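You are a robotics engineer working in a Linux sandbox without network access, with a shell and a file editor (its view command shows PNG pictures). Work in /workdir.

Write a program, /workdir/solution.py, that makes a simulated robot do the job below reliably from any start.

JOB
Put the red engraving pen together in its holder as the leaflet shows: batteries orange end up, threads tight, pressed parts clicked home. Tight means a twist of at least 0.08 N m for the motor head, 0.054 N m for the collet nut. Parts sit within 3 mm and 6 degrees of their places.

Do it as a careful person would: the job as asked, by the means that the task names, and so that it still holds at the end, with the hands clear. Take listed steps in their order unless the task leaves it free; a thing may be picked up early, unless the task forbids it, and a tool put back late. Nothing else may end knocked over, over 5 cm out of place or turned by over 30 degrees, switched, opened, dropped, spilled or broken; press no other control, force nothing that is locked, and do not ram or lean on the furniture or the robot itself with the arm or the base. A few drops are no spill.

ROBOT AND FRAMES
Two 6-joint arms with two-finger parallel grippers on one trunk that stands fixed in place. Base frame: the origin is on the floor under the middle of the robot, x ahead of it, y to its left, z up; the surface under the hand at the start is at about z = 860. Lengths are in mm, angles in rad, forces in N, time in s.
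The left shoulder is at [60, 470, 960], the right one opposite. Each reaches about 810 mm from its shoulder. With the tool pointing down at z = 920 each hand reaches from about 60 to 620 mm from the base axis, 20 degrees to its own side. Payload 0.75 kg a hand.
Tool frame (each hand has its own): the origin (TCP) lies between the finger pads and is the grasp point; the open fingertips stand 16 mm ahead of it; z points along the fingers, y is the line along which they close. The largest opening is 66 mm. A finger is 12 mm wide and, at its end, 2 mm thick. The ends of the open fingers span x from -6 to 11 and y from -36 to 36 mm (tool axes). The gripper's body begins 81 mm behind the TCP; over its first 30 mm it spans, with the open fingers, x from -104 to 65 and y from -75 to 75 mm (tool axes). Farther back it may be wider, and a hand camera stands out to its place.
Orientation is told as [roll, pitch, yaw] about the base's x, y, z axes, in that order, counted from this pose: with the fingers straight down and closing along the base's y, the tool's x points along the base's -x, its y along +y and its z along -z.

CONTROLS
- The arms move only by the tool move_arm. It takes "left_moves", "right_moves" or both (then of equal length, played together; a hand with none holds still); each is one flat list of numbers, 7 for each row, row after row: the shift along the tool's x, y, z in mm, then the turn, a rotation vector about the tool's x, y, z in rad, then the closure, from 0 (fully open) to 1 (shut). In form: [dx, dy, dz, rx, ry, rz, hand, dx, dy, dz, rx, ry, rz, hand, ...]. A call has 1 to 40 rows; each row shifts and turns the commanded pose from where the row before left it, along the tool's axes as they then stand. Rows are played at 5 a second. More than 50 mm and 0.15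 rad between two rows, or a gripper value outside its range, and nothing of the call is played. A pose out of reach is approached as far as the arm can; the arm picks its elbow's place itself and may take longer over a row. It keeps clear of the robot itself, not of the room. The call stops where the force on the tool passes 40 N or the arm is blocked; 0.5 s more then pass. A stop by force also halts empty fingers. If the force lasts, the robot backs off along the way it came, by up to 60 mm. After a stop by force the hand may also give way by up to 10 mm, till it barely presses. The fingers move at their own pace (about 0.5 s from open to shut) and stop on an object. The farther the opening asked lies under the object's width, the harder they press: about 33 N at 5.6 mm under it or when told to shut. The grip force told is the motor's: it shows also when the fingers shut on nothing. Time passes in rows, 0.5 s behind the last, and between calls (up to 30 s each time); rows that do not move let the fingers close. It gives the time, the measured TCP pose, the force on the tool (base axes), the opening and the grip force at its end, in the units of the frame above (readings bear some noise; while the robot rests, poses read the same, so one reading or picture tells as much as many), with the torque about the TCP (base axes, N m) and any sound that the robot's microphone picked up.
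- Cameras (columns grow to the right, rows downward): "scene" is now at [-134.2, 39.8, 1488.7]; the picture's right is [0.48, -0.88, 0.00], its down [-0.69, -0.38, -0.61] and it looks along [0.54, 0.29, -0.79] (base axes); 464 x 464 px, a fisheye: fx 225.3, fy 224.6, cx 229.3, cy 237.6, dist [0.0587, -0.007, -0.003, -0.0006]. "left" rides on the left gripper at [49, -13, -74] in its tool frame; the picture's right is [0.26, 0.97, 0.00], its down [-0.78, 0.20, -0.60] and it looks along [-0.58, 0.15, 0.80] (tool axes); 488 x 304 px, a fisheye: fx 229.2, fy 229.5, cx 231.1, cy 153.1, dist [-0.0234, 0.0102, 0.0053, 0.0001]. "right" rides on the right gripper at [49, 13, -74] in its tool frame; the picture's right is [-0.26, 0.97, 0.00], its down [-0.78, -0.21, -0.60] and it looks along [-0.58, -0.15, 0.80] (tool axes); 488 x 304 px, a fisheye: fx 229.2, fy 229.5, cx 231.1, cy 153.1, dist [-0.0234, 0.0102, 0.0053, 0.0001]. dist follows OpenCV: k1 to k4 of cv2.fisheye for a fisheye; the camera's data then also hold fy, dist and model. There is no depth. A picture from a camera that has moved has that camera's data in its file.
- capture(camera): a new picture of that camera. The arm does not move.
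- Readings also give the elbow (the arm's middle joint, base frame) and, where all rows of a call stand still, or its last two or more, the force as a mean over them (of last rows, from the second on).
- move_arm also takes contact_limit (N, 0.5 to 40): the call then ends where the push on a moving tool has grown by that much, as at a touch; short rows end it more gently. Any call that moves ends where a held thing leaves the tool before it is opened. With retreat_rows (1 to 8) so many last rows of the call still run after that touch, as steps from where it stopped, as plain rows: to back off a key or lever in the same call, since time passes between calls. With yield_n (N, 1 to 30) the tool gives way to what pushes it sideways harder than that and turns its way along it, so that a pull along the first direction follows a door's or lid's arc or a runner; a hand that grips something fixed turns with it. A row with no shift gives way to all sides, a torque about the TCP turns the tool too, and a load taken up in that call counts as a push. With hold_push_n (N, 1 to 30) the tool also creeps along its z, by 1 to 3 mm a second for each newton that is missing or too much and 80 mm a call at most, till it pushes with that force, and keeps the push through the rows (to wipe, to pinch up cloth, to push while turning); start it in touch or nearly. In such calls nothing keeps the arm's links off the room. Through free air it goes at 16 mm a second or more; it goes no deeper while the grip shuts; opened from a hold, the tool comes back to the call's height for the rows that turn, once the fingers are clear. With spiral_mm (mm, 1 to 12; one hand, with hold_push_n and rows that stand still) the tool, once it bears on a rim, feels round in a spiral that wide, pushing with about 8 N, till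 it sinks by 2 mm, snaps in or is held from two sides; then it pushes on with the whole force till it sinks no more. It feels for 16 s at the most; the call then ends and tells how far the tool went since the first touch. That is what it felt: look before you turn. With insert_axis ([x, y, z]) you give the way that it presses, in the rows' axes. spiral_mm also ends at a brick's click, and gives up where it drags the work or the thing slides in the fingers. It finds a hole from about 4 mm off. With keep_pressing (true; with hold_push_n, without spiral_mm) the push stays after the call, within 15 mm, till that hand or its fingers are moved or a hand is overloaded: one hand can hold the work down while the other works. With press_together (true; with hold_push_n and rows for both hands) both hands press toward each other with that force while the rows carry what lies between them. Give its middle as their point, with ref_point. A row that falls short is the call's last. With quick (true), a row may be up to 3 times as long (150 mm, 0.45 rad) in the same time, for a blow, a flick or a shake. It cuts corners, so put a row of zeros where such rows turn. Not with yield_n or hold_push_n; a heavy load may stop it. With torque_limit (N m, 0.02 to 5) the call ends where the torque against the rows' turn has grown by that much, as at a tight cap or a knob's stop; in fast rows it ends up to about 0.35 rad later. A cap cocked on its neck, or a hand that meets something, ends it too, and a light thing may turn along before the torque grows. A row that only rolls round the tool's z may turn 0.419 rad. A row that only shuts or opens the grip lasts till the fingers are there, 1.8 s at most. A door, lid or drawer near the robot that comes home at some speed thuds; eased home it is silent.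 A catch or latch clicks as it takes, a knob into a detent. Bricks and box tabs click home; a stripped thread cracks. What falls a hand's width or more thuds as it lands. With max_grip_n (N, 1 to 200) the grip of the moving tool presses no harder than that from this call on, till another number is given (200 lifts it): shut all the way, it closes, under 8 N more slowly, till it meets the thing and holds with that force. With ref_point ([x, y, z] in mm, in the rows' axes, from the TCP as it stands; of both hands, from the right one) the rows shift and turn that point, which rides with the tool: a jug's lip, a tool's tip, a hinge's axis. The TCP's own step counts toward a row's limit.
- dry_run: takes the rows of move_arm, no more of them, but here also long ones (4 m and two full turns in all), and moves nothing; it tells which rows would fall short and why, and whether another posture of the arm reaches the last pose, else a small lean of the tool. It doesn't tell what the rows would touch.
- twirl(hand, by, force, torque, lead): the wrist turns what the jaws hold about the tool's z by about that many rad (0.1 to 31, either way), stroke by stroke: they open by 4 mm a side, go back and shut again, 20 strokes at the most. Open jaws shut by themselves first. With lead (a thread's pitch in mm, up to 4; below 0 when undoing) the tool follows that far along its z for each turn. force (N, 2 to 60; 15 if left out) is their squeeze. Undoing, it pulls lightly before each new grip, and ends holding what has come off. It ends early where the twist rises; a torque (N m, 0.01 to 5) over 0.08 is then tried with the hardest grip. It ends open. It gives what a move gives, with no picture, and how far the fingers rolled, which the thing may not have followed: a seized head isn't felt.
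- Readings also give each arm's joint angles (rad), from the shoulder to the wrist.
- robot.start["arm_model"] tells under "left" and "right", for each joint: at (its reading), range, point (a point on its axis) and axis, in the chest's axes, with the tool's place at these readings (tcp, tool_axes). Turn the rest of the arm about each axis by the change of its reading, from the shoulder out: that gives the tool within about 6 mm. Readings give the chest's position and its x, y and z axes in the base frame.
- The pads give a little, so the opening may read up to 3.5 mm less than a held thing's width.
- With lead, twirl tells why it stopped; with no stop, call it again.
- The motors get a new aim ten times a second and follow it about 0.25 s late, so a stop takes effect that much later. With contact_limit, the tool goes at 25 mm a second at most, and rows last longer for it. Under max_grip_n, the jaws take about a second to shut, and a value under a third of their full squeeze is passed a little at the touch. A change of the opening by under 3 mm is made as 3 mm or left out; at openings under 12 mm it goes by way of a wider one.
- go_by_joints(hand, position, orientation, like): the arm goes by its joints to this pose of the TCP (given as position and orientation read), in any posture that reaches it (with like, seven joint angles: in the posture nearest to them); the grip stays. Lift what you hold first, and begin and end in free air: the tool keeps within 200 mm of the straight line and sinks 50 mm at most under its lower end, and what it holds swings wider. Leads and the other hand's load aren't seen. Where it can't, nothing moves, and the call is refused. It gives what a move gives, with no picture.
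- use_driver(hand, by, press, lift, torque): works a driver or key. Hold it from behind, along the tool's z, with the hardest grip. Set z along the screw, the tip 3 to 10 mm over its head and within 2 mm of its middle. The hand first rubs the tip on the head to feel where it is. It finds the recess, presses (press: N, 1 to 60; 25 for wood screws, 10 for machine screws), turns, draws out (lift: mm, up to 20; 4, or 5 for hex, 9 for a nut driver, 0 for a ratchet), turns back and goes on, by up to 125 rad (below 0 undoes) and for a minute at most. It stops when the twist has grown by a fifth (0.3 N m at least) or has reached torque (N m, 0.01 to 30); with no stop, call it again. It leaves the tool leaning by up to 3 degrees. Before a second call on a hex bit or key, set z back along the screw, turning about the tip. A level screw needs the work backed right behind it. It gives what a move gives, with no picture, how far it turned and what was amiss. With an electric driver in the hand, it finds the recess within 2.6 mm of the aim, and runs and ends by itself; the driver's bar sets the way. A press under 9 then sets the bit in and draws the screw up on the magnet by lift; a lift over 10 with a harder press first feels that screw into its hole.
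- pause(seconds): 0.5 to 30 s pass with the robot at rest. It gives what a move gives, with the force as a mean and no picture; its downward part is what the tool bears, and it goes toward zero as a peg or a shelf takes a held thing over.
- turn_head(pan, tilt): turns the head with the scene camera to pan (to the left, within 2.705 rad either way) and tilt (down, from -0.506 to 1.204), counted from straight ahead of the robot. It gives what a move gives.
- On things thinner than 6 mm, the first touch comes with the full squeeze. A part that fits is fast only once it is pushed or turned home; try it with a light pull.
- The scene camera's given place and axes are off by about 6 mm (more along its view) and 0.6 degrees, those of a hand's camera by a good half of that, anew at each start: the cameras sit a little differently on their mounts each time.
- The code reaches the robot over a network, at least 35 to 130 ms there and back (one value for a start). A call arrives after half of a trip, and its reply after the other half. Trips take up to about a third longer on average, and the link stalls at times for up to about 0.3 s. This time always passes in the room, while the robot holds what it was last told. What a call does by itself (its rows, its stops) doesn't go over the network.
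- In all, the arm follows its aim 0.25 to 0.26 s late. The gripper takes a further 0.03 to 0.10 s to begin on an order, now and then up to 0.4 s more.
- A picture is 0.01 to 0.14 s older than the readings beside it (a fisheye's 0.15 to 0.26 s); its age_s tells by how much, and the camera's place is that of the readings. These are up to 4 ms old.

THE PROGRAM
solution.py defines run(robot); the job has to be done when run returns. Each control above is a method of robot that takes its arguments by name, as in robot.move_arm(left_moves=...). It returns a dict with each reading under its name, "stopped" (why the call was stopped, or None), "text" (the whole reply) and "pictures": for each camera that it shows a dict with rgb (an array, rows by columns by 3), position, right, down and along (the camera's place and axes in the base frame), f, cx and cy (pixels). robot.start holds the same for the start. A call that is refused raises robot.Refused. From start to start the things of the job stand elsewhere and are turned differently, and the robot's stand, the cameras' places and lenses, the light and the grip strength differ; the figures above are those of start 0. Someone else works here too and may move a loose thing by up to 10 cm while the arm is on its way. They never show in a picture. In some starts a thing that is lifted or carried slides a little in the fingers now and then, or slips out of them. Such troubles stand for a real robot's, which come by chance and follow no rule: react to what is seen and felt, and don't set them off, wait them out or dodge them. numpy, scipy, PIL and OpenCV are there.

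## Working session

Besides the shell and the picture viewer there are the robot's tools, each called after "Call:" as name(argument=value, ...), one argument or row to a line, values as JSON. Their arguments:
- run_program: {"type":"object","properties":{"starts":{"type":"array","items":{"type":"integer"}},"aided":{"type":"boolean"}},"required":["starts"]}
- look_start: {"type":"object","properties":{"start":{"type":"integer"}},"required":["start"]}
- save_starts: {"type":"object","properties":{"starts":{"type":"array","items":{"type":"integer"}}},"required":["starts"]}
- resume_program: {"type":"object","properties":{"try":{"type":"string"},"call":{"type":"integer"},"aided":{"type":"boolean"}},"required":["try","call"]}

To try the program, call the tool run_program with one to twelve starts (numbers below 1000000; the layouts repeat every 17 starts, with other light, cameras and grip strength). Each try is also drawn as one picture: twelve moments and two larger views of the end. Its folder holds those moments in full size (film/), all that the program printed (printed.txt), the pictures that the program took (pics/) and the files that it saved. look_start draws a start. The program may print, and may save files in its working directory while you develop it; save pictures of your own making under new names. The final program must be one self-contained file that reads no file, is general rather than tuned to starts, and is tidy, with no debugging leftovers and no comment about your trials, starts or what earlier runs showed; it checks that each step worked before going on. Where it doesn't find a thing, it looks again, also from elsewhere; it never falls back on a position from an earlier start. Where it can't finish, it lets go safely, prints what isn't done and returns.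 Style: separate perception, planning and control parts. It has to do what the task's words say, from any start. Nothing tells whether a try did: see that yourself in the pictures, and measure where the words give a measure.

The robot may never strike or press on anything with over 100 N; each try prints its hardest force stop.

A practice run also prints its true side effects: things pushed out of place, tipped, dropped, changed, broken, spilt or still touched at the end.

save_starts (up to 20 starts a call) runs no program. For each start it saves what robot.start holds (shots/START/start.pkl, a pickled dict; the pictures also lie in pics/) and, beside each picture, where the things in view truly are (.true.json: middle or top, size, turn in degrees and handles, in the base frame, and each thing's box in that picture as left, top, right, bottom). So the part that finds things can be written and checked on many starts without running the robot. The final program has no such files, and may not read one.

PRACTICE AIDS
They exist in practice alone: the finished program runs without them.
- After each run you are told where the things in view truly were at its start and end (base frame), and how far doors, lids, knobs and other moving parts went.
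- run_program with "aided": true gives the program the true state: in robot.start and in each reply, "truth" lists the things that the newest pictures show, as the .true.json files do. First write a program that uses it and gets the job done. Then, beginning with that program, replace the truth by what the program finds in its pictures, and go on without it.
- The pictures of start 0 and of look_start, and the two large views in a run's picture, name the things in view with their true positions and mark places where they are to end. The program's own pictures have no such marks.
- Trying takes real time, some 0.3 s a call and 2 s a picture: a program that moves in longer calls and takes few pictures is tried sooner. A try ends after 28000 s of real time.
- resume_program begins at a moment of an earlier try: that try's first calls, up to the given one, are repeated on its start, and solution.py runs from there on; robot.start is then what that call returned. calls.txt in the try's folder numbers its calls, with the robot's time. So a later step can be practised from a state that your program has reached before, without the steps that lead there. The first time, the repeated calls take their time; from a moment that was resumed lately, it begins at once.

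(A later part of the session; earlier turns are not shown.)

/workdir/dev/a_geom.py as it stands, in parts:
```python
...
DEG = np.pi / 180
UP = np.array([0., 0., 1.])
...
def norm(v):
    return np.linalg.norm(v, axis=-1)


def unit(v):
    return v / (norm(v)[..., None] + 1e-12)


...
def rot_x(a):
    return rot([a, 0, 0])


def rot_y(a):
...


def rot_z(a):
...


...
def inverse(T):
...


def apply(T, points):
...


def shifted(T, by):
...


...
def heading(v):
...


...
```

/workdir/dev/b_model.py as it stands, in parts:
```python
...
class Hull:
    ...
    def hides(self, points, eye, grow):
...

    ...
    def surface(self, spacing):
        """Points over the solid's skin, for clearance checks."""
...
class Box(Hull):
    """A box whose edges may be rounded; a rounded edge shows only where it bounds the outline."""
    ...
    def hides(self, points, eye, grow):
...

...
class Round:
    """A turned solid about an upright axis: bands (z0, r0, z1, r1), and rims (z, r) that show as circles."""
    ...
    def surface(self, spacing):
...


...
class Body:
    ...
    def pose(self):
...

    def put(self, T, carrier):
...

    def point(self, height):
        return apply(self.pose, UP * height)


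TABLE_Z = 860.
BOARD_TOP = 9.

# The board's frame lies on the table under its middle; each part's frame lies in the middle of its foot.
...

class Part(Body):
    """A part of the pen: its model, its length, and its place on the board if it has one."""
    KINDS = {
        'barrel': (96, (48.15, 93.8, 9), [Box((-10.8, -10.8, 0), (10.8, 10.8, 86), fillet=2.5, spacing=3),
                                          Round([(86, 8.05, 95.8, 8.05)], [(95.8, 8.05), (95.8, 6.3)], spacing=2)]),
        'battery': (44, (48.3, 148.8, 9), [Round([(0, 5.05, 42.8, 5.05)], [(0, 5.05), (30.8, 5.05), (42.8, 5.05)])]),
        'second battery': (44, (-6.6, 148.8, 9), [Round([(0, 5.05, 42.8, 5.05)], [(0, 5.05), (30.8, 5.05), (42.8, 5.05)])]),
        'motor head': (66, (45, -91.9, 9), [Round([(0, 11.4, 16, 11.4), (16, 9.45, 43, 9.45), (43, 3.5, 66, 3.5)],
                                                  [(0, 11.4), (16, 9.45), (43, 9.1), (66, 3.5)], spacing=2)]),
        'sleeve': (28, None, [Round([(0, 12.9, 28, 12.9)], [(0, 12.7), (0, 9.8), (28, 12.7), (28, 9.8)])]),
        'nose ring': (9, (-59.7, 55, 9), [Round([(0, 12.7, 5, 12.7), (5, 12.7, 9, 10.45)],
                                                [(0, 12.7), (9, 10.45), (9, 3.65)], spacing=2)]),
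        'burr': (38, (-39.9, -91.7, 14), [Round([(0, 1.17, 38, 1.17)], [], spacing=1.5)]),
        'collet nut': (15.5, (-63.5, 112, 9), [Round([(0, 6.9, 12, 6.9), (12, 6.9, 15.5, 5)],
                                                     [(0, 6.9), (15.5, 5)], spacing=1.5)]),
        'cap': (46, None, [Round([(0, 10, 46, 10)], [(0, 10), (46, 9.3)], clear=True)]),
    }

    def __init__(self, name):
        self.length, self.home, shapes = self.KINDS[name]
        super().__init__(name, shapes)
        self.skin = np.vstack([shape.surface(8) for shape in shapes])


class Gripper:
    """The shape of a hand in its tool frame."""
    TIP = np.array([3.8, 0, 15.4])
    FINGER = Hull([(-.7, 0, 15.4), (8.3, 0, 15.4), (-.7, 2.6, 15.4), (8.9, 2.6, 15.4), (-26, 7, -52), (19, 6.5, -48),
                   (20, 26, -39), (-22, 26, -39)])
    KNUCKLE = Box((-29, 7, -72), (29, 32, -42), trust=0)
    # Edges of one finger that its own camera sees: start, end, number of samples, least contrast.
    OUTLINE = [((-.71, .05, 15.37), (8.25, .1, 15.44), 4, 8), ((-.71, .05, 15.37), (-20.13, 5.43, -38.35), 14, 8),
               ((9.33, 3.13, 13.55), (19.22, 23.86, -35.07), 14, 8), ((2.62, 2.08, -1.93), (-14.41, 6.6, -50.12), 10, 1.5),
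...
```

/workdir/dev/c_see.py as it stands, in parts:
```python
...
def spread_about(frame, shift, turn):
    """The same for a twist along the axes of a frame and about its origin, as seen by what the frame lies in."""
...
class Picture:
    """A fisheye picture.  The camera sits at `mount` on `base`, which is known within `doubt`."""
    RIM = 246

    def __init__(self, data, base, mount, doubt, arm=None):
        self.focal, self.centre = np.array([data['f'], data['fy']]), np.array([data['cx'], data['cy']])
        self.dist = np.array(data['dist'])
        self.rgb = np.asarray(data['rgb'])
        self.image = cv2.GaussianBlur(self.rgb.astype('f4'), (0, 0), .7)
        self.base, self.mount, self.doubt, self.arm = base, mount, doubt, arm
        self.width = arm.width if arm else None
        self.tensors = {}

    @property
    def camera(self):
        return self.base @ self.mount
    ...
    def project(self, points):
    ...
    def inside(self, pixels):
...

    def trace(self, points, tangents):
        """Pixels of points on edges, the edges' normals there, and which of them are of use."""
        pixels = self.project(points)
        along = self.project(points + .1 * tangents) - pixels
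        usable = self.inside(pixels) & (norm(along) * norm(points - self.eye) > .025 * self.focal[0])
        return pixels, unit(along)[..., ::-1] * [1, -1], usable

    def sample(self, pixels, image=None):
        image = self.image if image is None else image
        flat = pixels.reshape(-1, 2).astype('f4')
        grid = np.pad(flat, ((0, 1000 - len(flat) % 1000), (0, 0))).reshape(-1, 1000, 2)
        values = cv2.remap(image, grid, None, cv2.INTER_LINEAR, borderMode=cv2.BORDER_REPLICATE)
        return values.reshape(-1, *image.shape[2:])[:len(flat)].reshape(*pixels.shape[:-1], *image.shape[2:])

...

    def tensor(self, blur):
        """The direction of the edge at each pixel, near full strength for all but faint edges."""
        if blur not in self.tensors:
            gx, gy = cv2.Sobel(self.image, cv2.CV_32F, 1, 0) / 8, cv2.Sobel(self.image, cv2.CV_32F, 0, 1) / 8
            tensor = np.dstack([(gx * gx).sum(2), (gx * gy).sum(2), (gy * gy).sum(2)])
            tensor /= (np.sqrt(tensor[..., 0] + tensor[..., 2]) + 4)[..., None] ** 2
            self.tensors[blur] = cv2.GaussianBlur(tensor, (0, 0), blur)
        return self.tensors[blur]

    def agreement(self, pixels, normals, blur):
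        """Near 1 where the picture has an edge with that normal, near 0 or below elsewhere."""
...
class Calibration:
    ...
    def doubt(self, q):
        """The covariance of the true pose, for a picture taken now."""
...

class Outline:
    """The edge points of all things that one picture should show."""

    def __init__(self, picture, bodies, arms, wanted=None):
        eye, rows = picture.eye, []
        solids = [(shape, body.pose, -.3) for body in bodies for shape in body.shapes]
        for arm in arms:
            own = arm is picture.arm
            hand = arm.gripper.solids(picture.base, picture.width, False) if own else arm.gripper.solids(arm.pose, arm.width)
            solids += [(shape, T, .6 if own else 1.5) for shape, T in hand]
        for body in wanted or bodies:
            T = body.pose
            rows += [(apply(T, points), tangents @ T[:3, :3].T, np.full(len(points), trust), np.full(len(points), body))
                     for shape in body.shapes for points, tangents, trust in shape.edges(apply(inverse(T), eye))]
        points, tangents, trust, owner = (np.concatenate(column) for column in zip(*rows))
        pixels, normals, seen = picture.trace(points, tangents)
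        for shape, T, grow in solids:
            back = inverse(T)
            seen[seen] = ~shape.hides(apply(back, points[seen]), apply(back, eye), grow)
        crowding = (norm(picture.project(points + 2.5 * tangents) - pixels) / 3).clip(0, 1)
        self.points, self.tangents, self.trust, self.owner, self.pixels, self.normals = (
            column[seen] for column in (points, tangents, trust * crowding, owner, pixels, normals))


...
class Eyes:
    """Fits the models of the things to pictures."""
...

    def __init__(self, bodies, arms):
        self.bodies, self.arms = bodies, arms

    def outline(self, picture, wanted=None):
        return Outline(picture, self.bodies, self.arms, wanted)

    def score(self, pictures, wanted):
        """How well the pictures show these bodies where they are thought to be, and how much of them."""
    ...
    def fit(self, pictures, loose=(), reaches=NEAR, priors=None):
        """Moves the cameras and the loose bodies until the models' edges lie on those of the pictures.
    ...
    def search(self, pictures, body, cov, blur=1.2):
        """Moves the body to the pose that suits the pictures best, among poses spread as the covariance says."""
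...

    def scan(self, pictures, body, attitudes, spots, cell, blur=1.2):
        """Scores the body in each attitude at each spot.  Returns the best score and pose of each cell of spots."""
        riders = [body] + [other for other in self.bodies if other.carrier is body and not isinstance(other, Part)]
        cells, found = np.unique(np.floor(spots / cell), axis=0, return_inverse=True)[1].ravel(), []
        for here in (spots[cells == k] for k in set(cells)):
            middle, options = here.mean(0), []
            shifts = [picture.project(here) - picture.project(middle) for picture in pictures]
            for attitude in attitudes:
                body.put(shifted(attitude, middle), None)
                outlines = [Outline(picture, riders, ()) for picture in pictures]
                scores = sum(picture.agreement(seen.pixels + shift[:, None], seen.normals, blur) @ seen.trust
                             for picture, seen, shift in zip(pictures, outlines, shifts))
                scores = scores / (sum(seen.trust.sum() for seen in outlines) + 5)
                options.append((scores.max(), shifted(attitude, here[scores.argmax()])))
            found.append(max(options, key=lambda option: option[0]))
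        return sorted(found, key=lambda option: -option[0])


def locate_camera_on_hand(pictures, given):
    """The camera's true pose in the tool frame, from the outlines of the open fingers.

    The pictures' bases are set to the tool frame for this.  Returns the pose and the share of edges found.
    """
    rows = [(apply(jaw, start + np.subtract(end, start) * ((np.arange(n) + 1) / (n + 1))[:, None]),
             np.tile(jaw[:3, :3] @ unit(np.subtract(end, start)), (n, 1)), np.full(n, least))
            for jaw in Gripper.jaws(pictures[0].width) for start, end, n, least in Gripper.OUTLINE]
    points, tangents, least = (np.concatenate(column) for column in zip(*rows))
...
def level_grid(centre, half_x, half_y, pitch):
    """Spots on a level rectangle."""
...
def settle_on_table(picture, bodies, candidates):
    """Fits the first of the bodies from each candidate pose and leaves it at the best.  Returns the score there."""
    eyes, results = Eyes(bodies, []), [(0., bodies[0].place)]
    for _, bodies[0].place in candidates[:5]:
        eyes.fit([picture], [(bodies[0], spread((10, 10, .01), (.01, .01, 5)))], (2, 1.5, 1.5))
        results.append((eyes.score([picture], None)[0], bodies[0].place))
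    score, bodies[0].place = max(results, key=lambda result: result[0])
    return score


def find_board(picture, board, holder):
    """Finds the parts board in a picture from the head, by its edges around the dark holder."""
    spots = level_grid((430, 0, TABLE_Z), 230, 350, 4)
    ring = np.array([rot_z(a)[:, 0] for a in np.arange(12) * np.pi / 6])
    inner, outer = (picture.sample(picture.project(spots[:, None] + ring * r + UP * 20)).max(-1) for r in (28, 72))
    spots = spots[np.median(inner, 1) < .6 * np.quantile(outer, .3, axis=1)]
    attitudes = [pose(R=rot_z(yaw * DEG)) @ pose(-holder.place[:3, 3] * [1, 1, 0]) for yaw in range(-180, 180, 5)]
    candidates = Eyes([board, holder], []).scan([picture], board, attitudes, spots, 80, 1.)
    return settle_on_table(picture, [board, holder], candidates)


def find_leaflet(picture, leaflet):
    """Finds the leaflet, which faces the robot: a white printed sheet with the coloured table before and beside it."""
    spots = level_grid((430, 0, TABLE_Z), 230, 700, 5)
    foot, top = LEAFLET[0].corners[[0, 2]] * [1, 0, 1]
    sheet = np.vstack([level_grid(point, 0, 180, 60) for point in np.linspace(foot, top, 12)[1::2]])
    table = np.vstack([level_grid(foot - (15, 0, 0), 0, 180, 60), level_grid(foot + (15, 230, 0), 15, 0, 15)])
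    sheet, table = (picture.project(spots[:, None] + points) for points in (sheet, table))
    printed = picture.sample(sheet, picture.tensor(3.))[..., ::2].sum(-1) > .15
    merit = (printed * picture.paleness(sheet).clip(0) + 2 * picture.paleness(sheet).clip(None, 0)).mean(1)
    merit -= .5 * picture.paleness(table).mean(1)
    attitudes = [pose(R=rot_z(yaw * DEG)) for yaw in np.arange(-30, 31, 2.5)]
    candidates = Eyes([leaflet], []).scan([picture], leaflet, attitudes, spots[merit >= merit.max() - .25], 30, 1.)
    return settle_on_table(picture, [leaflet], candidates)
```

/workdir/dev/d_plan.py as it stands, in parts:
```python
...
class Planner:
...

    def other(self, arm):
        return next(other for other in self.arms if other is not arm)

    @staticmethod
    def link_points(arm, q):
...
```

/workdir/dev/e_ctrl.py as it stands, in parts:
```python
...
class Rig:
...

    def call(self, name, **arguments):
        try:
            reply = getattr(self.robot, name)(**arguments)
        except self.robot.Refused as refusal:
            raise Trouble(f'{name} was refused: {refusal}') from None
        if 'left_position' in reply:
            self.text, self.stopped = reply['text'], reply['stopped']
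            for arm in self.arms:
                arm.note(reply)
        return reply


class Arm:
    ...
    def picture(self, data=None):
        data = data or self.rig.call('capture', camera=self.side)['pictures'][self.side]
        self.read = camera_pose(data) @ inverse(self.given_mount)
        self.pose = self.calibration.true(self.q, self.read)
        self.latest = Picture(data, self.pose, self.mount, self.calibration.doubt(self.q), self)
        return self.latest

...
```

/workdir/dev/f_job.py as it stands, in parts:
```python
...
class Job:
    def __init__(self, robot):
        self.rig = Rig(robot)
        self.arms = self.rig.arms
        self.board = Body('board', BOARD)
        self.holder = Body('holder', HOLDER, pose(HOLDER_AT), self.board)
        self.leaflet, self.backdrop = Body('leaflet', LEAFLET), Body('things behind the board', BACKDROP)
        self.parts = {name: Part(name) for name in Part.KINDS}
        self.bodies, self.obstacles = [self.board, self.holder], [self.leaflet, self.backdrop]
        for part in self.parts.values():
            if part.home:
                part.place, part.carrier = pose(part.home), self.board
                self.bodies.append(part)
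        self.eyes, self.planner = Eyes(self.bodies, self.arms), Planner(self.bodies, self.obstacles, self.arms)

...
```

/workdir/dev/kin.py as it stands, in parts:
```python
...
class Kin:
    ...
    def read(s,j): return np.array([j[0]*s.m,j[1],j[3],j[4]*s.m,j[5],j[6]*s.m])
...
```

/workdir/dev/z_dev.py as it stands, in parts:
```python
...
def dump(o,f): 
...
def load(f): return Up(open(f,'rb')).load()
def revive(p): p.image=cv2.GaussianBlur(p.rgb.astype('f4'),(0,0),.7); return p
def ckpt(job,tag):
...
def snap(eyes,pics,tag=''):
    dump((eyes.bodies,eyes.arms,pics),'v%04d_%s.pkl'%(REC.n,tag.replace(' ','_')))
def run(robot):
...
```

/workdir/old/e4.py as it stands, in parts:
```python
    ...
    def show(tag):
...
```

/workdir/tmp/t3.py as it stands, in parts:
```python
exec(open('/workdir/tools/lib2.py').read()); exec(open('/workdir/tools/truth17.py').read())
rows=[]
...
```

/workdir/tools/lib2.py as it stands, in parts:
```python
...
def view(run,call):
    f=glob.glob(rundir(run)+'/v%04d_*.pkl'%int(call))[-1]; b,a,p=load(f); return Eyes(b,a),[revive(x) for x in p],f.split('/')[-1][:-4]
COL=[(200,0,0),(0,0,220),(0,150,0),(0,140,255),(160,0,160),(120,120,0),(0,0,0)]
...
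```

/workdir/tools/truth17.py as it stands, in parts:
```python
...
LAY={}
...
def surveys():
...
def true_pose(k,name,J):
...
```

View /workdir/tmp/a.png

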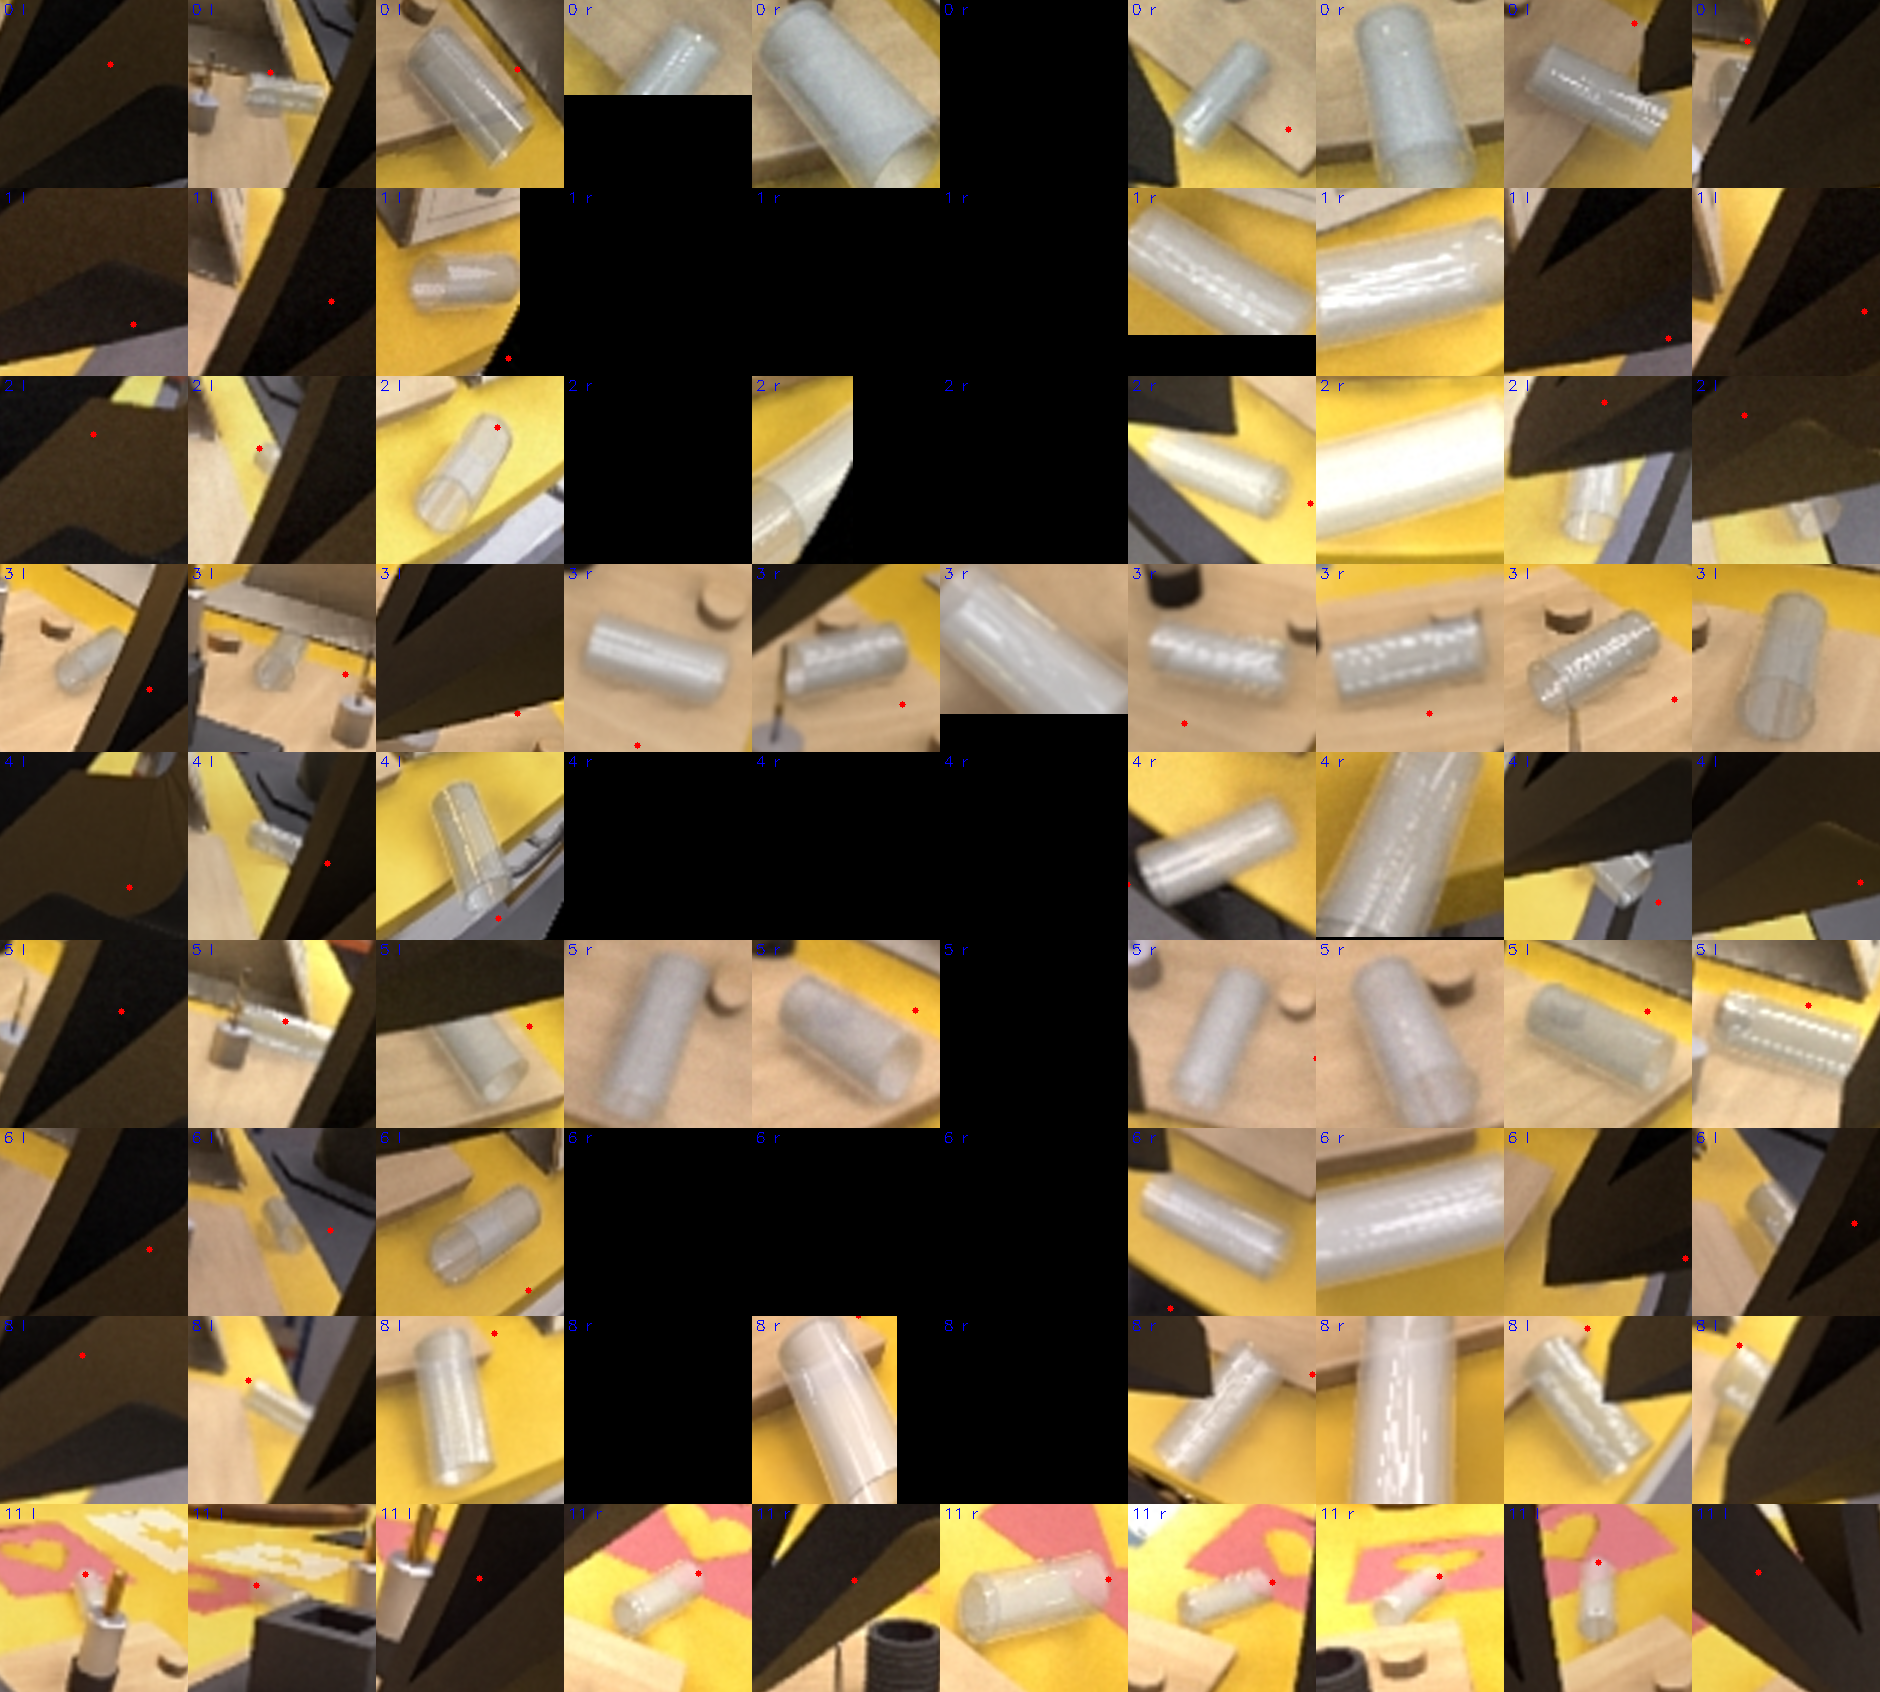

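```bash
cd /workdir && python - <<'E'
p='dev/c_see.py'; s=open(p).read()
s=s.replace('''    """A fisheye picture.  The camera sits at `mount` on `base`, which is known within `doubt`."""
    RIM = 246

    def __init__(self, data, base, mount, doubt, arm=None):''','''    """A fisheye picture.  The camera sits at `mount` on `base`, which is known within `doubt`.

    `arm` is the arm that bears the camera, and `blockers` are the other hand's solids with their poses.
    """
    RIM = 246

    def __init__(self, data, base, mount, doubt, arm=None, blockers=()):''')
s=s.replace('''        self.width = arm.width if arm else None
''','''        self.width, self.blockers = arm.width if arm else None, blockers
''')
s=s.replace('''    def trace(self, points, tangents):''','''    def sees(self, points, bodies, hands=True):
        """Which points are in the picture, and hidden neither by the bodies nor by the hands."""
        solids = [(shape, body.pose, -.3) for body in bodies for shape in body.shapes]
        if hands and self.arm:
            solids += [(shape, T, .6) for shape, T in self.arm.gripper.solids(self.base, self.width, False)]
            solids += [(shape, T, 1.5) for shape, T in self.blockers]
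        seen = self.inside(self.project(points))
        for shape, T, grow in solids:
            back = inverse(T)
            seen[seen] = ~shape.hides(apply(back, points[seen]), apply(back, self.eye), grow)
        return seen

    def trace(self, points, tangents):''')
old=s[s.index('class Outline:'):s.index('        for body in wanted or bodies:')]
s=s.replace(old,'''class Outline:
    """The edge points of all things, or of the wanted ones, that one picture should show."""

    def __init__(self, picture, bodies, wanted=None, hands=True):
        eye, rows = picture.eye, []
''')
s=s.replace('''        for shape, T, grow in solids:
            back = inverse(T)
            seen[seen] = ~shape.hides(apply(back, points[seen]), apply(back, eye), grow)
        crowding''','''        seen &= picture.sees(points, bodies, hands)
        crowding''')
s=s.replace('''    def __init__(self, bodies, arms):
        self.bodies, self.arms = bodies, arms

    def outline(self, picture, wanted=None):
        return Outline(picture, self.bodies, self.arms, wanted)
''','''    def __init__(self, bodies):
        self.bodies = bodies

    def outline(self, picture, wanted=None):
        return Outline(picture, self.bodies, wanted)
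''')
old=s[s.index('    def scan('):s.index('def locate_camera_on_hand')]
s=s.replace(old,'''    def scan(self, pictures, wanted, attitudes, spots, cell, blur=1.2):
        """Tries the first of the wanted bodies, which bears the rest, in each attitude at each spot.

        Returns the best score and pose for each cell of spots, the best cell first.
        """
        cells, found = np.unique(np.floor(spots / cell), axis=0, return_inverse=True)[1].ravel(), []
        others = [body for body in self.bodies if body not in wanted]
        for here in (spots[cells == k] for k in set(cells)):
            middle, options = here.mean(0), []
            useful = sorted((picture for picture in pictures if picture.sees(here + 8 * UP, others).mean() > .5),
                            key=lambda picture: norm(picture.eye - middle))[:3]
            shifts = [picture.project(here) - picture.project(middle) for picture in useful]
            for attitude in attitudes if useful else ():
                wanted[0].put(shifted(attitude, middle), None)
                outlines = [Outline(picture, wanted, hands=False) for picture in useful]
                scores = sum(picture.agreement(seen.pixels + shift[:, None], seen.normals, blur) @ seen.trust
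                             for picture, seen, shift in zip(useful, outlines, shifts))
                scores = scores / (sum(seen.trust.sum() for seen in outlines) + 5)
                options.append((scores.max(), shifted(attitude, here[scores.argmax()])))
            found += sorted(options, key=lambda option: -option[0])[:1]
        return sorted(found, key=lambda option: -option[0])


''')
s=s.replace("Eyes(bodies, []), [(0.","Eyes(bodies), [(0.").replace("Eyes([board, holder], []).scan([picture], board,","Eyes([]).scan([picture], [board, holder],").replace("Eyes([leaflet], []).scan([picture], leaflet,","Eyes([]).scan([picture], [leaflet],")
s=s.replace('''        flat = pixels.reshape(-1, 2).astype('f4')''','''        flat = pixels.reshape(-1, 2).astype('f4')''')
open(p,'w').write(s)
p='dev/e_ctrl.py'; s=open(p).read()
s=s.replace('''        self.latest = Picture(data, self.pose, self.mount, self.calibration.doubt(self.q), self)
''','''        other = self.rig.other(self)
        self.latest = Picture(data, self.pose, self.mount, self.calibration.doubt(self.q), self,
                              other.gripper.solids(other.pose, other.width))
''')
s=s.replace('''    def call(self, name,''','''    def other(self, arm):
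        return self.arms[arm is self.arms[0]]

    def call(self, name,''')
open(p,'w').write(s)
p='dev/f_job.py'; s=open(p).read()
s=s.replace("Eyes(self.bodies, self.arms)","Eyes(self.bodies)"); open(p,'w').write(s)
p='tools/lib2.py'; s=open(p).read()
s=s.replace("return Eyes(b,a),","return Eyes(b),"); open(p,'w').write(s)
p='dev/z_dev.py'; s=open(p).read()
s=s.replace("def revive(p): p.image","def revive(p): p.__dict__.setdefault('blockers',()); p.image").replace("dump((eyes.bodies,eyes.arms,pics)","dump((eyes.bodies,None,pics)"); open(p,'w').write(s)
E
cat > tmp/t4.py <<'E'
exec(open('/workdir/tools/lib2.py').read()); exec(open('/workdir/tools/truth17.py').read())
# colour statistics at the parts
for k,f in surveys().items():
    J,pics,sc=load(f); [revive(p) for p in pics]; E=Eyes(J.bodies); out=[]
    for name,L in (('cap',46),('sleeve',28)):
        c=apply(true_pose(k,name,J),UP*L/2); ring=c+np.array([rot_z(a)[:,0] for a in np.arange(12)*np.pi/6])*32
        s=''
        for p in pics:
            if not p.sees(c[None],J.bodies)[0]: continue
            v=p.sample(p.project(c+np.random.randn(30,3)*3)); m=np.median(v,0); ok=p.sees(ring,J.bodies); r=np.median(p.sample(p.project(ring[ok])),0)
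            s+=' %.2f/%.2f'%(m[2]/m[0],r[2]/r[0]) if name=='cap' else ' %.2f'%(m.max()/r.max())
        out.append(s)
    print(k,' |'.join(out))
E
python tmp/t4.py
```

```text
0  0.81/0.58 0.89/0.33 1.03/0.68 1.03/0.69 1.03/0.65 0.96/0.59 | 0.18 0.19 0.17 1.01 0.17 0.16
1  0.88/0.33 0.95/0.35 0.97/0.29 | 0.28 0.30 0.24 0.28 0.24 0.23 0.21 0.21 0.23
2  0.94/0.55 0.91/0.53 0.99/0.34 | 0.25 0.33 0.26 0.24 0.24 0.25 0.24 0.24
3  0.88/0.61 0.80/0.51 0.99/0.64 0.95/0.63 0.98/0.65 0.98/0.65 0.93/0.63 0.93/0.57 0.89/0.62 | 0.20 0.23 0.16 0.19 0.20 0.31
4  0.84/0.43 0.75/0.43 0.92/0.39 0.90/0.26 | 0.22 0.47 0.18 0.18 0.24 0.19
5  0.81/0.79 0.89/0.64 0.95/0.66 0.90/0.62 0.94/0.66 0.94/0.64 0.83/0.64 0.83/0.58 | 0.24 0.35 0.21 0.23 0.22 0.25 0.26
6  0.72/0.48 0.81/0.44 0.95/0.40 0.97/0.28 | 0.22 0.26 0.21 0.28 0.25 0.20 0.21 0.26
7  0.93/0.77 0.93/0.53 0.99/0.46 1.00/0.33 | 0.27 0.32 0.26 0.22 0.46 0.25 0.24 0.21 0.28
8  0.72/0.61 0.85/0.37 0.87/0.59 0.89/0.39 0.91/0.29 0.82/0.61 | 1.15 0.31 0.46 0.27 0.30 0.36 1.10
9  0.86/0.65 0.87/0.39 1.06/0.74 1.01/0.74 1.05/0.68 1.00/0.51 0.91/0.55 | 0.87 0.32 0.28 0.29 0.29 0.08 0.63
10  0.74/0.43 0.69/0.60 0.94/0.57 0.81/0.48 0.92/0.57 0.90/0.58 0.85/0.57 0.69/0.53 | 0.28 0.32 0.20 0.33 0.18 0.70
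11  0.84/0.45 0.69/0.51 0.86/0.46 0.86/0.44 0.84/0.49 0.87/0.58 0.87/0.46 | 0.25 0.19 0.24 0.24 0.23 0.28 0.24 0.20
12  0.76/0.70 0.86/0.48 0.98/0.47 0.94/0.32 0.92/0.45 0.73/0.72 | 0.27 0.20 0.11 0.26 0.21 0.20 0.27
13  0.86/0.56 0.85/0.53 0.91/0.59 0.87/0.57 0.90/0.59 0.90/0.53 0.90/0.36 0.87/0.51 | 0.29 0.19 0.32 0.33 0.69
14  0.99/0.50 0.96/0.52 0.96/0.27 1.00/0.39 0.79/0.56 | 0.23 0.22 0.21 0.28 0.22 0.21
15  0.99/0.32 0.93/0.24 0.93/0.26 | 0.21 0.22 0.23 0.23 0.14 0.21 0.22
16  0.79/0.53 0.98/0.31 0.97/0.53 0.98/0.64 0.90/0.44 0.94/0.63 | 0.36 0.31 0.36 0.27
```

```bash
cd /workdir && cat > tmp/t4.py <<'E'
exec(open('/workdir/tools/lib2.py').read()); exec(open('/workdir/tools/truth17.py').read())
Z={'barrel':(45,),'battery':(22,37),'second battery':(22,37),'motor head':(8,30,55),'nose ring':(4,),'collet nut':(7,),'burr':(20,30),'cap':(23,),'sleeve':(14,)}
D={}
for k,f in surveys().items():
    J,pics,sc=load(f); [revive(p) for p in pics]
    for n in ('cap','sleeve'): J.parts[n].place=true_pose(k,n,J)
    for p in pics:
        if Eyes(J.bodies).score([p],None)[0]<.4: continue
        g=apply(J.board.pose,level_grid((0,0,9.5),80,170,10)); g=g[p.sees(g,J.bodies)]; wood=np.median(p.sample(p.project(g)),0)
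        f=lambda c:(lambda l:[l[1],l[0]-l[1],l[2]-l[1]])(np.log((c+10)/(wood+10)))
        g=apply(J.board.pose,np.vstack([level_grid((-105,0,.5),0,150,10),level_grid((110,0,.5),0,150,10)])); g=g[p.sees(g,J.bodies)]
        if len(g)>5: D.setdefault(('table',0),[]).append(f(np.median(p.sample(p.project(g)),0)))
        for n,zs in Z.items():
            b=J.parts[n]
            for z in zs:
                c=b.point(z)
                if p.sees(c[None],[x for x in J.bodies if x is not b])[0]: D.setdefault((n,z),[]).append(f(np.median(p.sample(p.project(c+np.random.randn(20,3)*(1.5 if n!='burr' else .1))),0)))
for k,v in D.items(): v=np.array(v); print(k,len(v),'lum',np.quantile(v[:,0],[.1,.5,.9]),'r-g',np.quantile(v[:,1],[.1,.5,.9]),'b-g',np.quantile(v[:,2],[.1,.5,.9]))
E
python tmp/t4.py
```

```text
('table', 0) 164 lum [0.04 0.13 0.18] r-g [-0.06  0.02  0.05] b-g [-0.8  -0.67 -0.5 ]
('battery', 22) 72 lum [-1.24 -1.15 -1.  ] r-g [-0.26 -0.16  0.01] b-g [-0.24 -0.18 -0.11]
('battery', 37) 70 lum [-1.02 -0.78 -0.65] r-g [0.47 0.55 0.59] b-g [-0.42 -0.31 -0.12]
('second battery', 22) 81 lum [-1.22 -1.08 -1.  ] r-g [-0.35 -0.26  0.17] b-g [-0.26 -0.2  -0.15]
('second battery', 37) 81 lum [-0.89 -0.68 -0.54] r-g [0.42 0.54 0.58] b-g [-0.36 -0.26 -0.09]
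('motor head', 8) 101 lum [-1.43 -1.13 -0.58] r-g [-0.03 -0.    0.03] b-g [0.05 0.09 0.16]
('motor head', 30) 102 lum [-0.49 -0.36 -0.25] r-g [-0.05 -0.01  0.02] b-g [-0.03  0.07  0.15]
('motor head', 55) 101 lum [-0.72 -0.6  -0.49] r-g [0.13 0.17 0.21] b-g [-0.92 -0.72 -0.54]
('nose ring', 4) 84 lum [-1.05 -0.9  -0.61] r-g [0.47 0.7  0.8 ] b-g [0.14 0.2  0.24]
('collet nut', 7) 78 lum [-0.71 -0.65  0.04] r-g [-0.02  0.18  0.21] b-g [-0.8  -0.69 -0.23]
('burr', 20) 134 lum [-0.48 -0.33 -0.16] r-g [-0.07  0.04  0.1 ] b-g [-0.32 -0.09  0.18]
('burr', 30) 128 lum [-0.51 -0.25 -0.12] r-g [-0.    0.02  0.05] b-g [-0.17 -0.05  0.03]
('barrel', 45) 81 lum [-1.45 -1.23 -1.15] r-g [0.84 0.89 0.93] b-g [-0.11 -0.05  0.06]
('cap', 23) 94 lum [-0.09  0.12  0.27] r-g [-0.17 -0.14 -0.07] b-g [0.07 0.21 0.26]
('sleeve', 14) 113 lum [-1.48 -1.31 -0.88] r-g [-0.12 -0.07 -0.  ] b-g [0.07 0.19 0.26]
```

```bash
cd /workdir && python - <<'E'
p='dev/b_model.py'; s=open(p).read()
old=s[s.index('class Part(Body):'):s.index('class Gripper:')]
new='''# Shades are the log of a colour over the board's: its green, then its red and its blue less the green.
WOOD, YELLOW, BLACK, GLASS = (0, 0, 0), (.13, .02, -.67), (-1.25, -.04, .15), (.1, -.14, .2)
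RED, ORANGE, GREEN = (-1.05, .78, .08), (-.73, .54, -.28), (-1.1, -.2, -.2)
STEEL, BRASS = (-.36, 0, .07), (-.62, .17, -.7)


class Part(Body):
    """A part of the pen: its model, its shades at some heights, and its place on the board if it has one."""
    CELL = [Round([(0, 5.05, 42.8, 5.05)], [(0, 5.05), (30.8, 5.05), (42.8, 5.05)])], {20: GREEN, 8: GREEN, 37: ORANGE}
    KINDS = {
        'barrel': ([Box((-10.8, -10.8, 0), (10.8, 10.8, 86), fillet=2.5, spacing=3),
                    Round([(86, 8.05, 95.8, 8.05)], [(95.8, 8.05), (95.8, 6.3)], spacing=2)],
                   {48: RED, 5: RED}, (48.15, 93.8, 9)),
        'first battery': (*CELL, (48.3, 148.8, 9)),
        'second battery': (*CELL, (-6.6, 148.8, 9)),
        'motor head': ([Round([(0, 11.4, 16, 11.4), (16, 9.45, 43, 9.45), (43, 3.5, 66, 3.5)],
                              [(0, 11.4), (16, 9.45), (43, 9.1), (66, 3.5)], spacing=2)],
                       {32: STEEL, 8: BLACK, 55: BRASS}, (45, -91.9, 9)),
        'sleeve': ([Round([(0, 12.9, 28, 12.9)], [(0, 12.7), (0, 9.8), (28, 12.7), (28, 9.8)])], {14: BLACK}, None),
        'nose ring': ([Round([(0, 12.7, 5, 12.7), (5, 12.7, 9, 10.45)], [(0, 12.7), (9, 10.45), (9, 3.65)], spacing=2)],
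                      {3: RED}, (-59.7, 55, 9)),
        'burr': ([Round([(0, 1.17, 38, 1.17)], [], spacing=1.5)], {25: STEEL}, (-39.9, -91.7, 14)),
        'collet nut': ([Round([(0, 6.9, 12, 6.9), (12, 6.9, 15.5, 5)], [(0, 6.9), (15.5, 5)], spacing=1.5)],
                       {7: BRASS}, (-63.5, 112, 9)),
        'cap': ([Round([(0, 10, 46, 10)], [(0, 10), (46, 9.3)], clear=True)], {23: GLASS, 10: GLASS, 36: GLASS}, None),
    }

    def __init__(self, name):
        self.whole, self.shades, self.home = self.KINDS[name]
        super().__init__(name, self.whole)
        self.skin = np.vstack([shape.surface(8) for shape in self.whole])
        self.radius, _, self.length = self.skin.max(0)

    def reversed(self, T):
        """The pose in which the part's ends have changed places."""
        return T @ pose(UP * self.length, rot_x(np.pi))

    def stances(self):
        """For standing and for lying: the height of the part's middle, and its poses with that above the origin."""
        square = isinstance(self.whole[0], Box)
        standing = [pose(R=rot_z(a * DEG)) for a in range(0, 90, 15 if square else 90)]
        lying = [pose(UP * self.radius, rot_z(a * DEG) @ rot_y(np.pi / 2)) @ pose(-UP * self.length / 2)
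                 for a in range(0, 360, 12)]
        return [(self.length / 2, standing)] + [(self.radius, lying)] * bool(self.length > 1.5 * self.radius)


'''
s=s.replace(old,new); open(p,'w').write(s)
p='dev/c_see.py'; s=open(p).read()
s=s.replace('''    def tensor(self, blur):
''','''    def has_shade(self, points, shade, wood):
        """Whether the points look more like that shade than like the board or the table."""
        log = np.log((self.sample(self.project(points)) + 10) / (wood + 10))
        shades = np.stack([log[..., 1], log[..., 0] - log[..., 1], log[..., 2] - log[..., 1]], -1)
        wanted, *grounds = (norm((shades - other) / (.25, .1, .15)) for other in (shade, WOOD, YELLOW))
        return wanted < np.min(grounds, 0).clip(None, 3)

    def tensor(self, blur):
''')
s=s.replace('''def locate_camera_on_hand''','''class Finder:
    """Finds a part that stands or lies somewhere on the board or the table."""

    def __init__(self, eyes, board):
        self.eyes, self.board = eyes, board

    def wood(self, picture):
        points = apply(self.board.pose, level_grid((0, 0, BOARD_TOP + .5), 80, 170, 10))
        seen = picture.sees(points, self.eyes.bodies)
        return np.median(picture.sample(picture.project(points[seen] if seen.any() else points)), 0)

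    def grounded(self, spots):
        """The spots, set on whatever flat top lies there."""
        heights = np.full(len(spots), TABLE_Z)
        for body in self.eyes.bodies:
            local = apply(inverse(body.pose), spots)[:, :2]
            for box in body.shapes[:2] if not isinstance(body, Part) else ():
                over = ((local > box.low[:2]) & (local < box.high[:2])).all(1)
                heights[over] = heights[over].clip(body.point(box.high[2])[2])
        return np.c_[spots[:, :2], heights]

    def likeness(self, pictures, part):
        """The share of the part's shades that the pictures show where they should."""
        others, matches = [body for body in self.eyes.bodies if body is not part], [False]
        for picture in pictures:
            wood = self.wood(picture)
            for height, shade in part.shades.items():
                aside = unit(np.cross(part.pose[:3, 2], picture.eye - part.point(height))) * part.radius
                points = part.point(height) + np.outer((-.25, 0, .25), aside)
                matches += list(picture.has_shade(points, shade, wood)[picture.sees(points, others)])
        return np.mean(matches)

    @staticmethod
    def doubt(part):
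        return spread_about(pose(UP * part.length / 2, part.pose[:3, :3].T), (2, 2, 1.5), (3, 3, 8))

    def find(self, pictures, part, spots):
        """Puts the part where the pictures show it best, among these spots.  Returns how well they do."""
        others = [body for body in self.eyes.bodies if body is not part]
        spots, shade, candidates = self.grounded(spots), next(iter(part.shades.values())), []
        for height, attitudes in part.stances():
            middles = spots + UP * height
            votes = sum(picture.sees(middles, others) * (picture.has_shade(middles, shade, self.wood(picture)) - .6)
                        for picture in pictures)
            room = np.min([body.distance(middles) for body in others], 0)
            candidates += self.eyes.scan(pictures, [part], attitudes, spots[(votes > 0) & (room > .7 * min(height, part.radius))], 30)[:3]
        results = [(0., part.pose)]
        for _, T in candidates:
            for start in [T] + [part.reversed(T)] * (abs(T[2, 2]) < .5):
                part.put(start, None)
                useful = sorted((picture for picture in pictures if picture.sees(part.point(part.length / 2)[None], others)[0]),
                                key=lambda picture: norm(picture.eye - T[:3, 3]))[:4]
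                self.eyes.search(useful, part, self.doubt(part))
                self.eyes.fit(useful, [(part, self.doubt(part))], Eyes.NEAR, {part: start})
                results.append((self.eyes.score(useful, [part])[0] * self.likeness(useful, part), part.pose))
        print('   ', np.sort([r[0] for r in results])[::-1][:5], end='')
        score, part.place = max(results, key=lambda result: result[0])
        return score


def locate_camera_on_hand''')
open(p,'w').write(s)
p='dev/b_model.py'; s=open(p).read()
s=s.replace('''    def point(self, height):
        return apply(self.pose, UP * height)
''','''    def point(self, height):
        return apply(self.pose, UP * height)

    def distance(self, points):
        local = apply(inverse(self.pose), points)
        return np.min([shape.distance(local) for shape in self.shapes], 0)
''')
open(p,'w').write(s)
E
cat > tools/sv.py <<'E'
exec(open('/workdir/tools/lib2.py').read()); exec(open('/workdir/tools/truth17.py').read())
def survey(f):
    J,pics,sc=load(f); [revive(p) for p in pics]
    J.parts={n:Part(n) for n in Part.KINDS}; J.bodies[2:]=[]
    for p in J.parts.values():
        if p.home: p.place,p.carrier=pose(p.home),J.board; J.bodies.append(p)
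    J.eyes=Eyes(J.bodies); return J,pics,sc
E
cat > tmp/t5.py <<'E'
exec(open('/workdir/tools/sv.py').read())
R={}
for k,f in surveys().items():
    if k%2!=int(sys.argv[1]): continue
    J,pics,sc=survey(f); F=Finder(J.eyes,J.board); pics=[p for p in pics if J.eyes.score([p],None)[0]>.35]
    for name in ('sleeve','cap'):
        t0=time.time(); b=J.parts[name]; J.bodies.append(b)
        s=F.find(pics,b,level_grid(J.board.point(0),170,260,2.5)); T=true_pose(k,name,J)
        print(' ',k,name,'%.1fs'%(time.time()-t0),b.point(b.length/2)-apply(T,UP*b.length/2),'tilt %.0f head %.0f'%(np.arccos(b.pose[2,2])/DEG,heading(b.pose[:3,2])/DEG),LAY[k][name][1:]); R[k,name]=b.pose
pickle.dump(R,open('tmp/found%s.pkl'%sys.argv[1],'wb'))
E
export OMP_NUM_THREADS=1; (python tmp/t5.py 0 > tmp/o0 2>&1 &  python tmp/t5.py 1 > tmp/o1 2>&1; wait); cat tmp/o0 tmp/o1 | tr -s ' '
```

```text
Traceback (most recent call last):
 File "/workdir/tmp/t5.py", line 8, in <module>
 s=F.find(pics,b,level_grid(J.board.point(0),170,260,2.5)); T=true_pose(k,name,J)
 File "c_see", line 400, in find
TypeError: can't multiply sequence by non-int of type 'numpy.bool'
Traceback (most recent call last):
 File "/workdir/tmp/t5.py", line 8, in <module>
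 s=F.find(pics,b,level_grid(J.board.point(0),170,260,2.5)); T=true_pose(k,name,J)
 File "c_see", line 400, in find
TypeError: can't multiply sequence by non-int of type 'numpy.bool'
```

```bash
cd /workdir && sed -i 's/for start in \[T\] + \[part.reversed(T)\] \* (abs(T\[2, 2\]) < .5):/for start in [T] if T[2, 2] > .5 else [T, part.reversed(T)]:/' dev/c_see.py
export OMP_NUM_THREADS=1; (python tmp/t5.py 0 > tmp/o0 2>&1 &  python tmp/t5.py 1 > tmp/o1 2>&1; wait); cat tmp/o0 tmp/o1 | tr -s ' '
```

```text
 [0.57 0.3 0.29 0.25 0.25] 0 sleeve 9.2s [-0.04 -0.23 -0.24] tilt 0 head 79 (268.0, 0)
 [0.33 0.32 0.28 0.27 0.14] 0 cap 12.6s [ 0.79 357.49 -9.98] tilt 89 head -13 (-82.0, 90)
 [0.57 0.28 0.28 0.28 0.27] 2 sleeve 8.0s [-0.02 -0.06 0.41] tilt 0 head 79 (258.0, 0)
 [0.35 0.34 0.26 0.25 0.2 ] 2 cap 12.1s [-0.29 1.29 -0.18] tilt 89 head 107 (-73.0, 90)
 [0.52 0.52 0.33 0.33 0.32] 4 sleeve 9.4s [ 1.1 -0.22 -1.08] tilt 1 head 169 (251.0, 0)
 [0.28 0.26 0.2 0.19 0.17] 4 cap 11.7s [ 69.84 393.27 0.34] tilt 90 head -13 (148.0, 89)
 [0.55 0.54 0.53 0.22 0.22] 6 sleeve 8.2s [0.04 0.02 0.3 ] tilt 1 head 129 (235.0, 0)
 [0.25 0.24 0.23 0.23 0.23] 6 cap 8.9s [-0.18 1.08 0.12] tilt 92 head -86 (182.0, 90)
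 [0.58 0.58 0.58 0.57 0.57] 8 sleeve 8.8s [-0.07 0.02 -0.24] tilt 90 head 89 (268.0, 90)
 [0.33 0.32 0.26 0.25 0.22] 8 cap 7.9s [-31.39 270.37 -3.23] tilt 91 head 91 (-50.0, 77)
 [0.39 0.39 0.39 0.39 0.23] 10 sleeve 8.3s [ 0.4 0.33 -0.55] tilt 91 head 178 (178.0, 90)
 [0.25 0.25 0.16 0.15 0.15] 10 cap 10.4s [144.87 144.89 -9.98] tilt 90 head -89 (56.0, 90)
 [0.57 0.56 0.28 0.28 0.2 ] 12 sleeve 8.1s [ 0.05 -0.26 -0.36] tilt 1 head -15 (238.0, 0)
 [0.33 0.33 0.26 0.25 0.21] 12 cap 10.9s [ -7.07 392.09 -8.12] tilt 90 head 169 (135.0, 90)
 [0.64 0.17 0.16 0.16 0.15] 14 sleeve 8.5s [-0.16 0.56 0. ] tilt 0 head 146 (180.0, 0)
 [0.33 0.32 0.31 0.3 0.29] 14 cap 9.9s [-0.73 0.58 -1.04] tilt 88 head -93 (-7.0, 90)
 [0.55 0.54 0.54 0.53 0.53] 16 sleeve 9.3s [0.13 0.53 0.82] tilt 91 head 16 (196.0, 90)
 [0.34 0.31 0.23 0.23 0.2 ] 16 cap 10.5s [-1.34 0.38 -1.47] tilt 91 head 90 (1.0, 90)
 [0.61 0.6 0.25 0.24 0.23] 1 sleeve 9.2s [-0.27 0.09 -0.11] tilt 0 head 124 (120.0, 0)
 [0.34 0.33 0.33 0.28 0.28] 1 cap 11.1s [-52.53 -23.92 12.99] tilt 2 head 89 (168.0, 90)
 [0.59 0.58 0.58 0.24 0.24] 3 sleeve 8.5s [-0.34 0.82 0.42] tilt 1 head 98 (211.0, 0)
 [0.31 0.31 0.29 0.29 0.15] 3 cap 11.3s [-94.09 358.07 -8.74] tilt 92 head 167 (189.0, 90)
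 [0.5 0.49 0.21 0.21 0.21] 5 sleeve 8.8s [ 0.41 -0.16 -0.03] tilt 2 head -22 (186.0, 0)
 [0.29 0.28 0.28 0.27 0.16] 5 cap 9.4s [-99.43 -89.53 -10.96] tilt 90 head -90 (268.0, 90)
 [0.25 0.25 0.21 0.2 0.15] 7 sleeve 7.3s [-192.79 238.51 -9.8 ] tilt 94 head 1 (0.0, 0)
 [0.31 0.3 0.29 0.27 0.27] 7 cap 12.2s [-0.03 0.57 -0.06] tilt 91 head -100 (169.0, 90)
 [0.42 0.42 0.42 0.42 0.3 ] 9 sleeve 8.2s [-0.42 -0.1 0.51] tilt 90 head 92 (92.0, 90)
 [0.23 0.23 0.22 0.2 0.2 ] 9 cap 9.9s [-0.96 0.47 0.25] tilt 89 head 178 (-4.0, 89)
 [0.63 0.63 0.21 0.21 0.14] 11 sleeve 8.1s [-0.29 0.08 -0.03] tilt 0 head 102 (47.0, 0)
 [0.3 0.29 0.29 0.29 0.25] 11 cap 10.9s [ 3.46 0.17 -1.61] tilt 86 head 153 (-30.0, 90)
 [0.34 0.34 0.34 0.34 0.2 ] 13 sleeve 8.9s [ 0.16 0.29 -0.05] tilt 90 head -174 (187.0, 90)
 [0.28 0.23 0.23 0.23 0.21] 13 cap 11.8s [-2.16 1.53 0.28] tilt 89 head -138 (37.0, 89)
 [0.61 0.6 0.19 0.18 0.17] 15 sleeve 8.6s [-0.19 0.68 -0.08] tilt 0 head 108 (-2.0, 0)
 [0.34 0.33 0.33 0.32 0.3 ] 15 cap 8.4s [-0.15 0.85 -0.5 ] tilt 91 head 62 (-27.0, 90)
```

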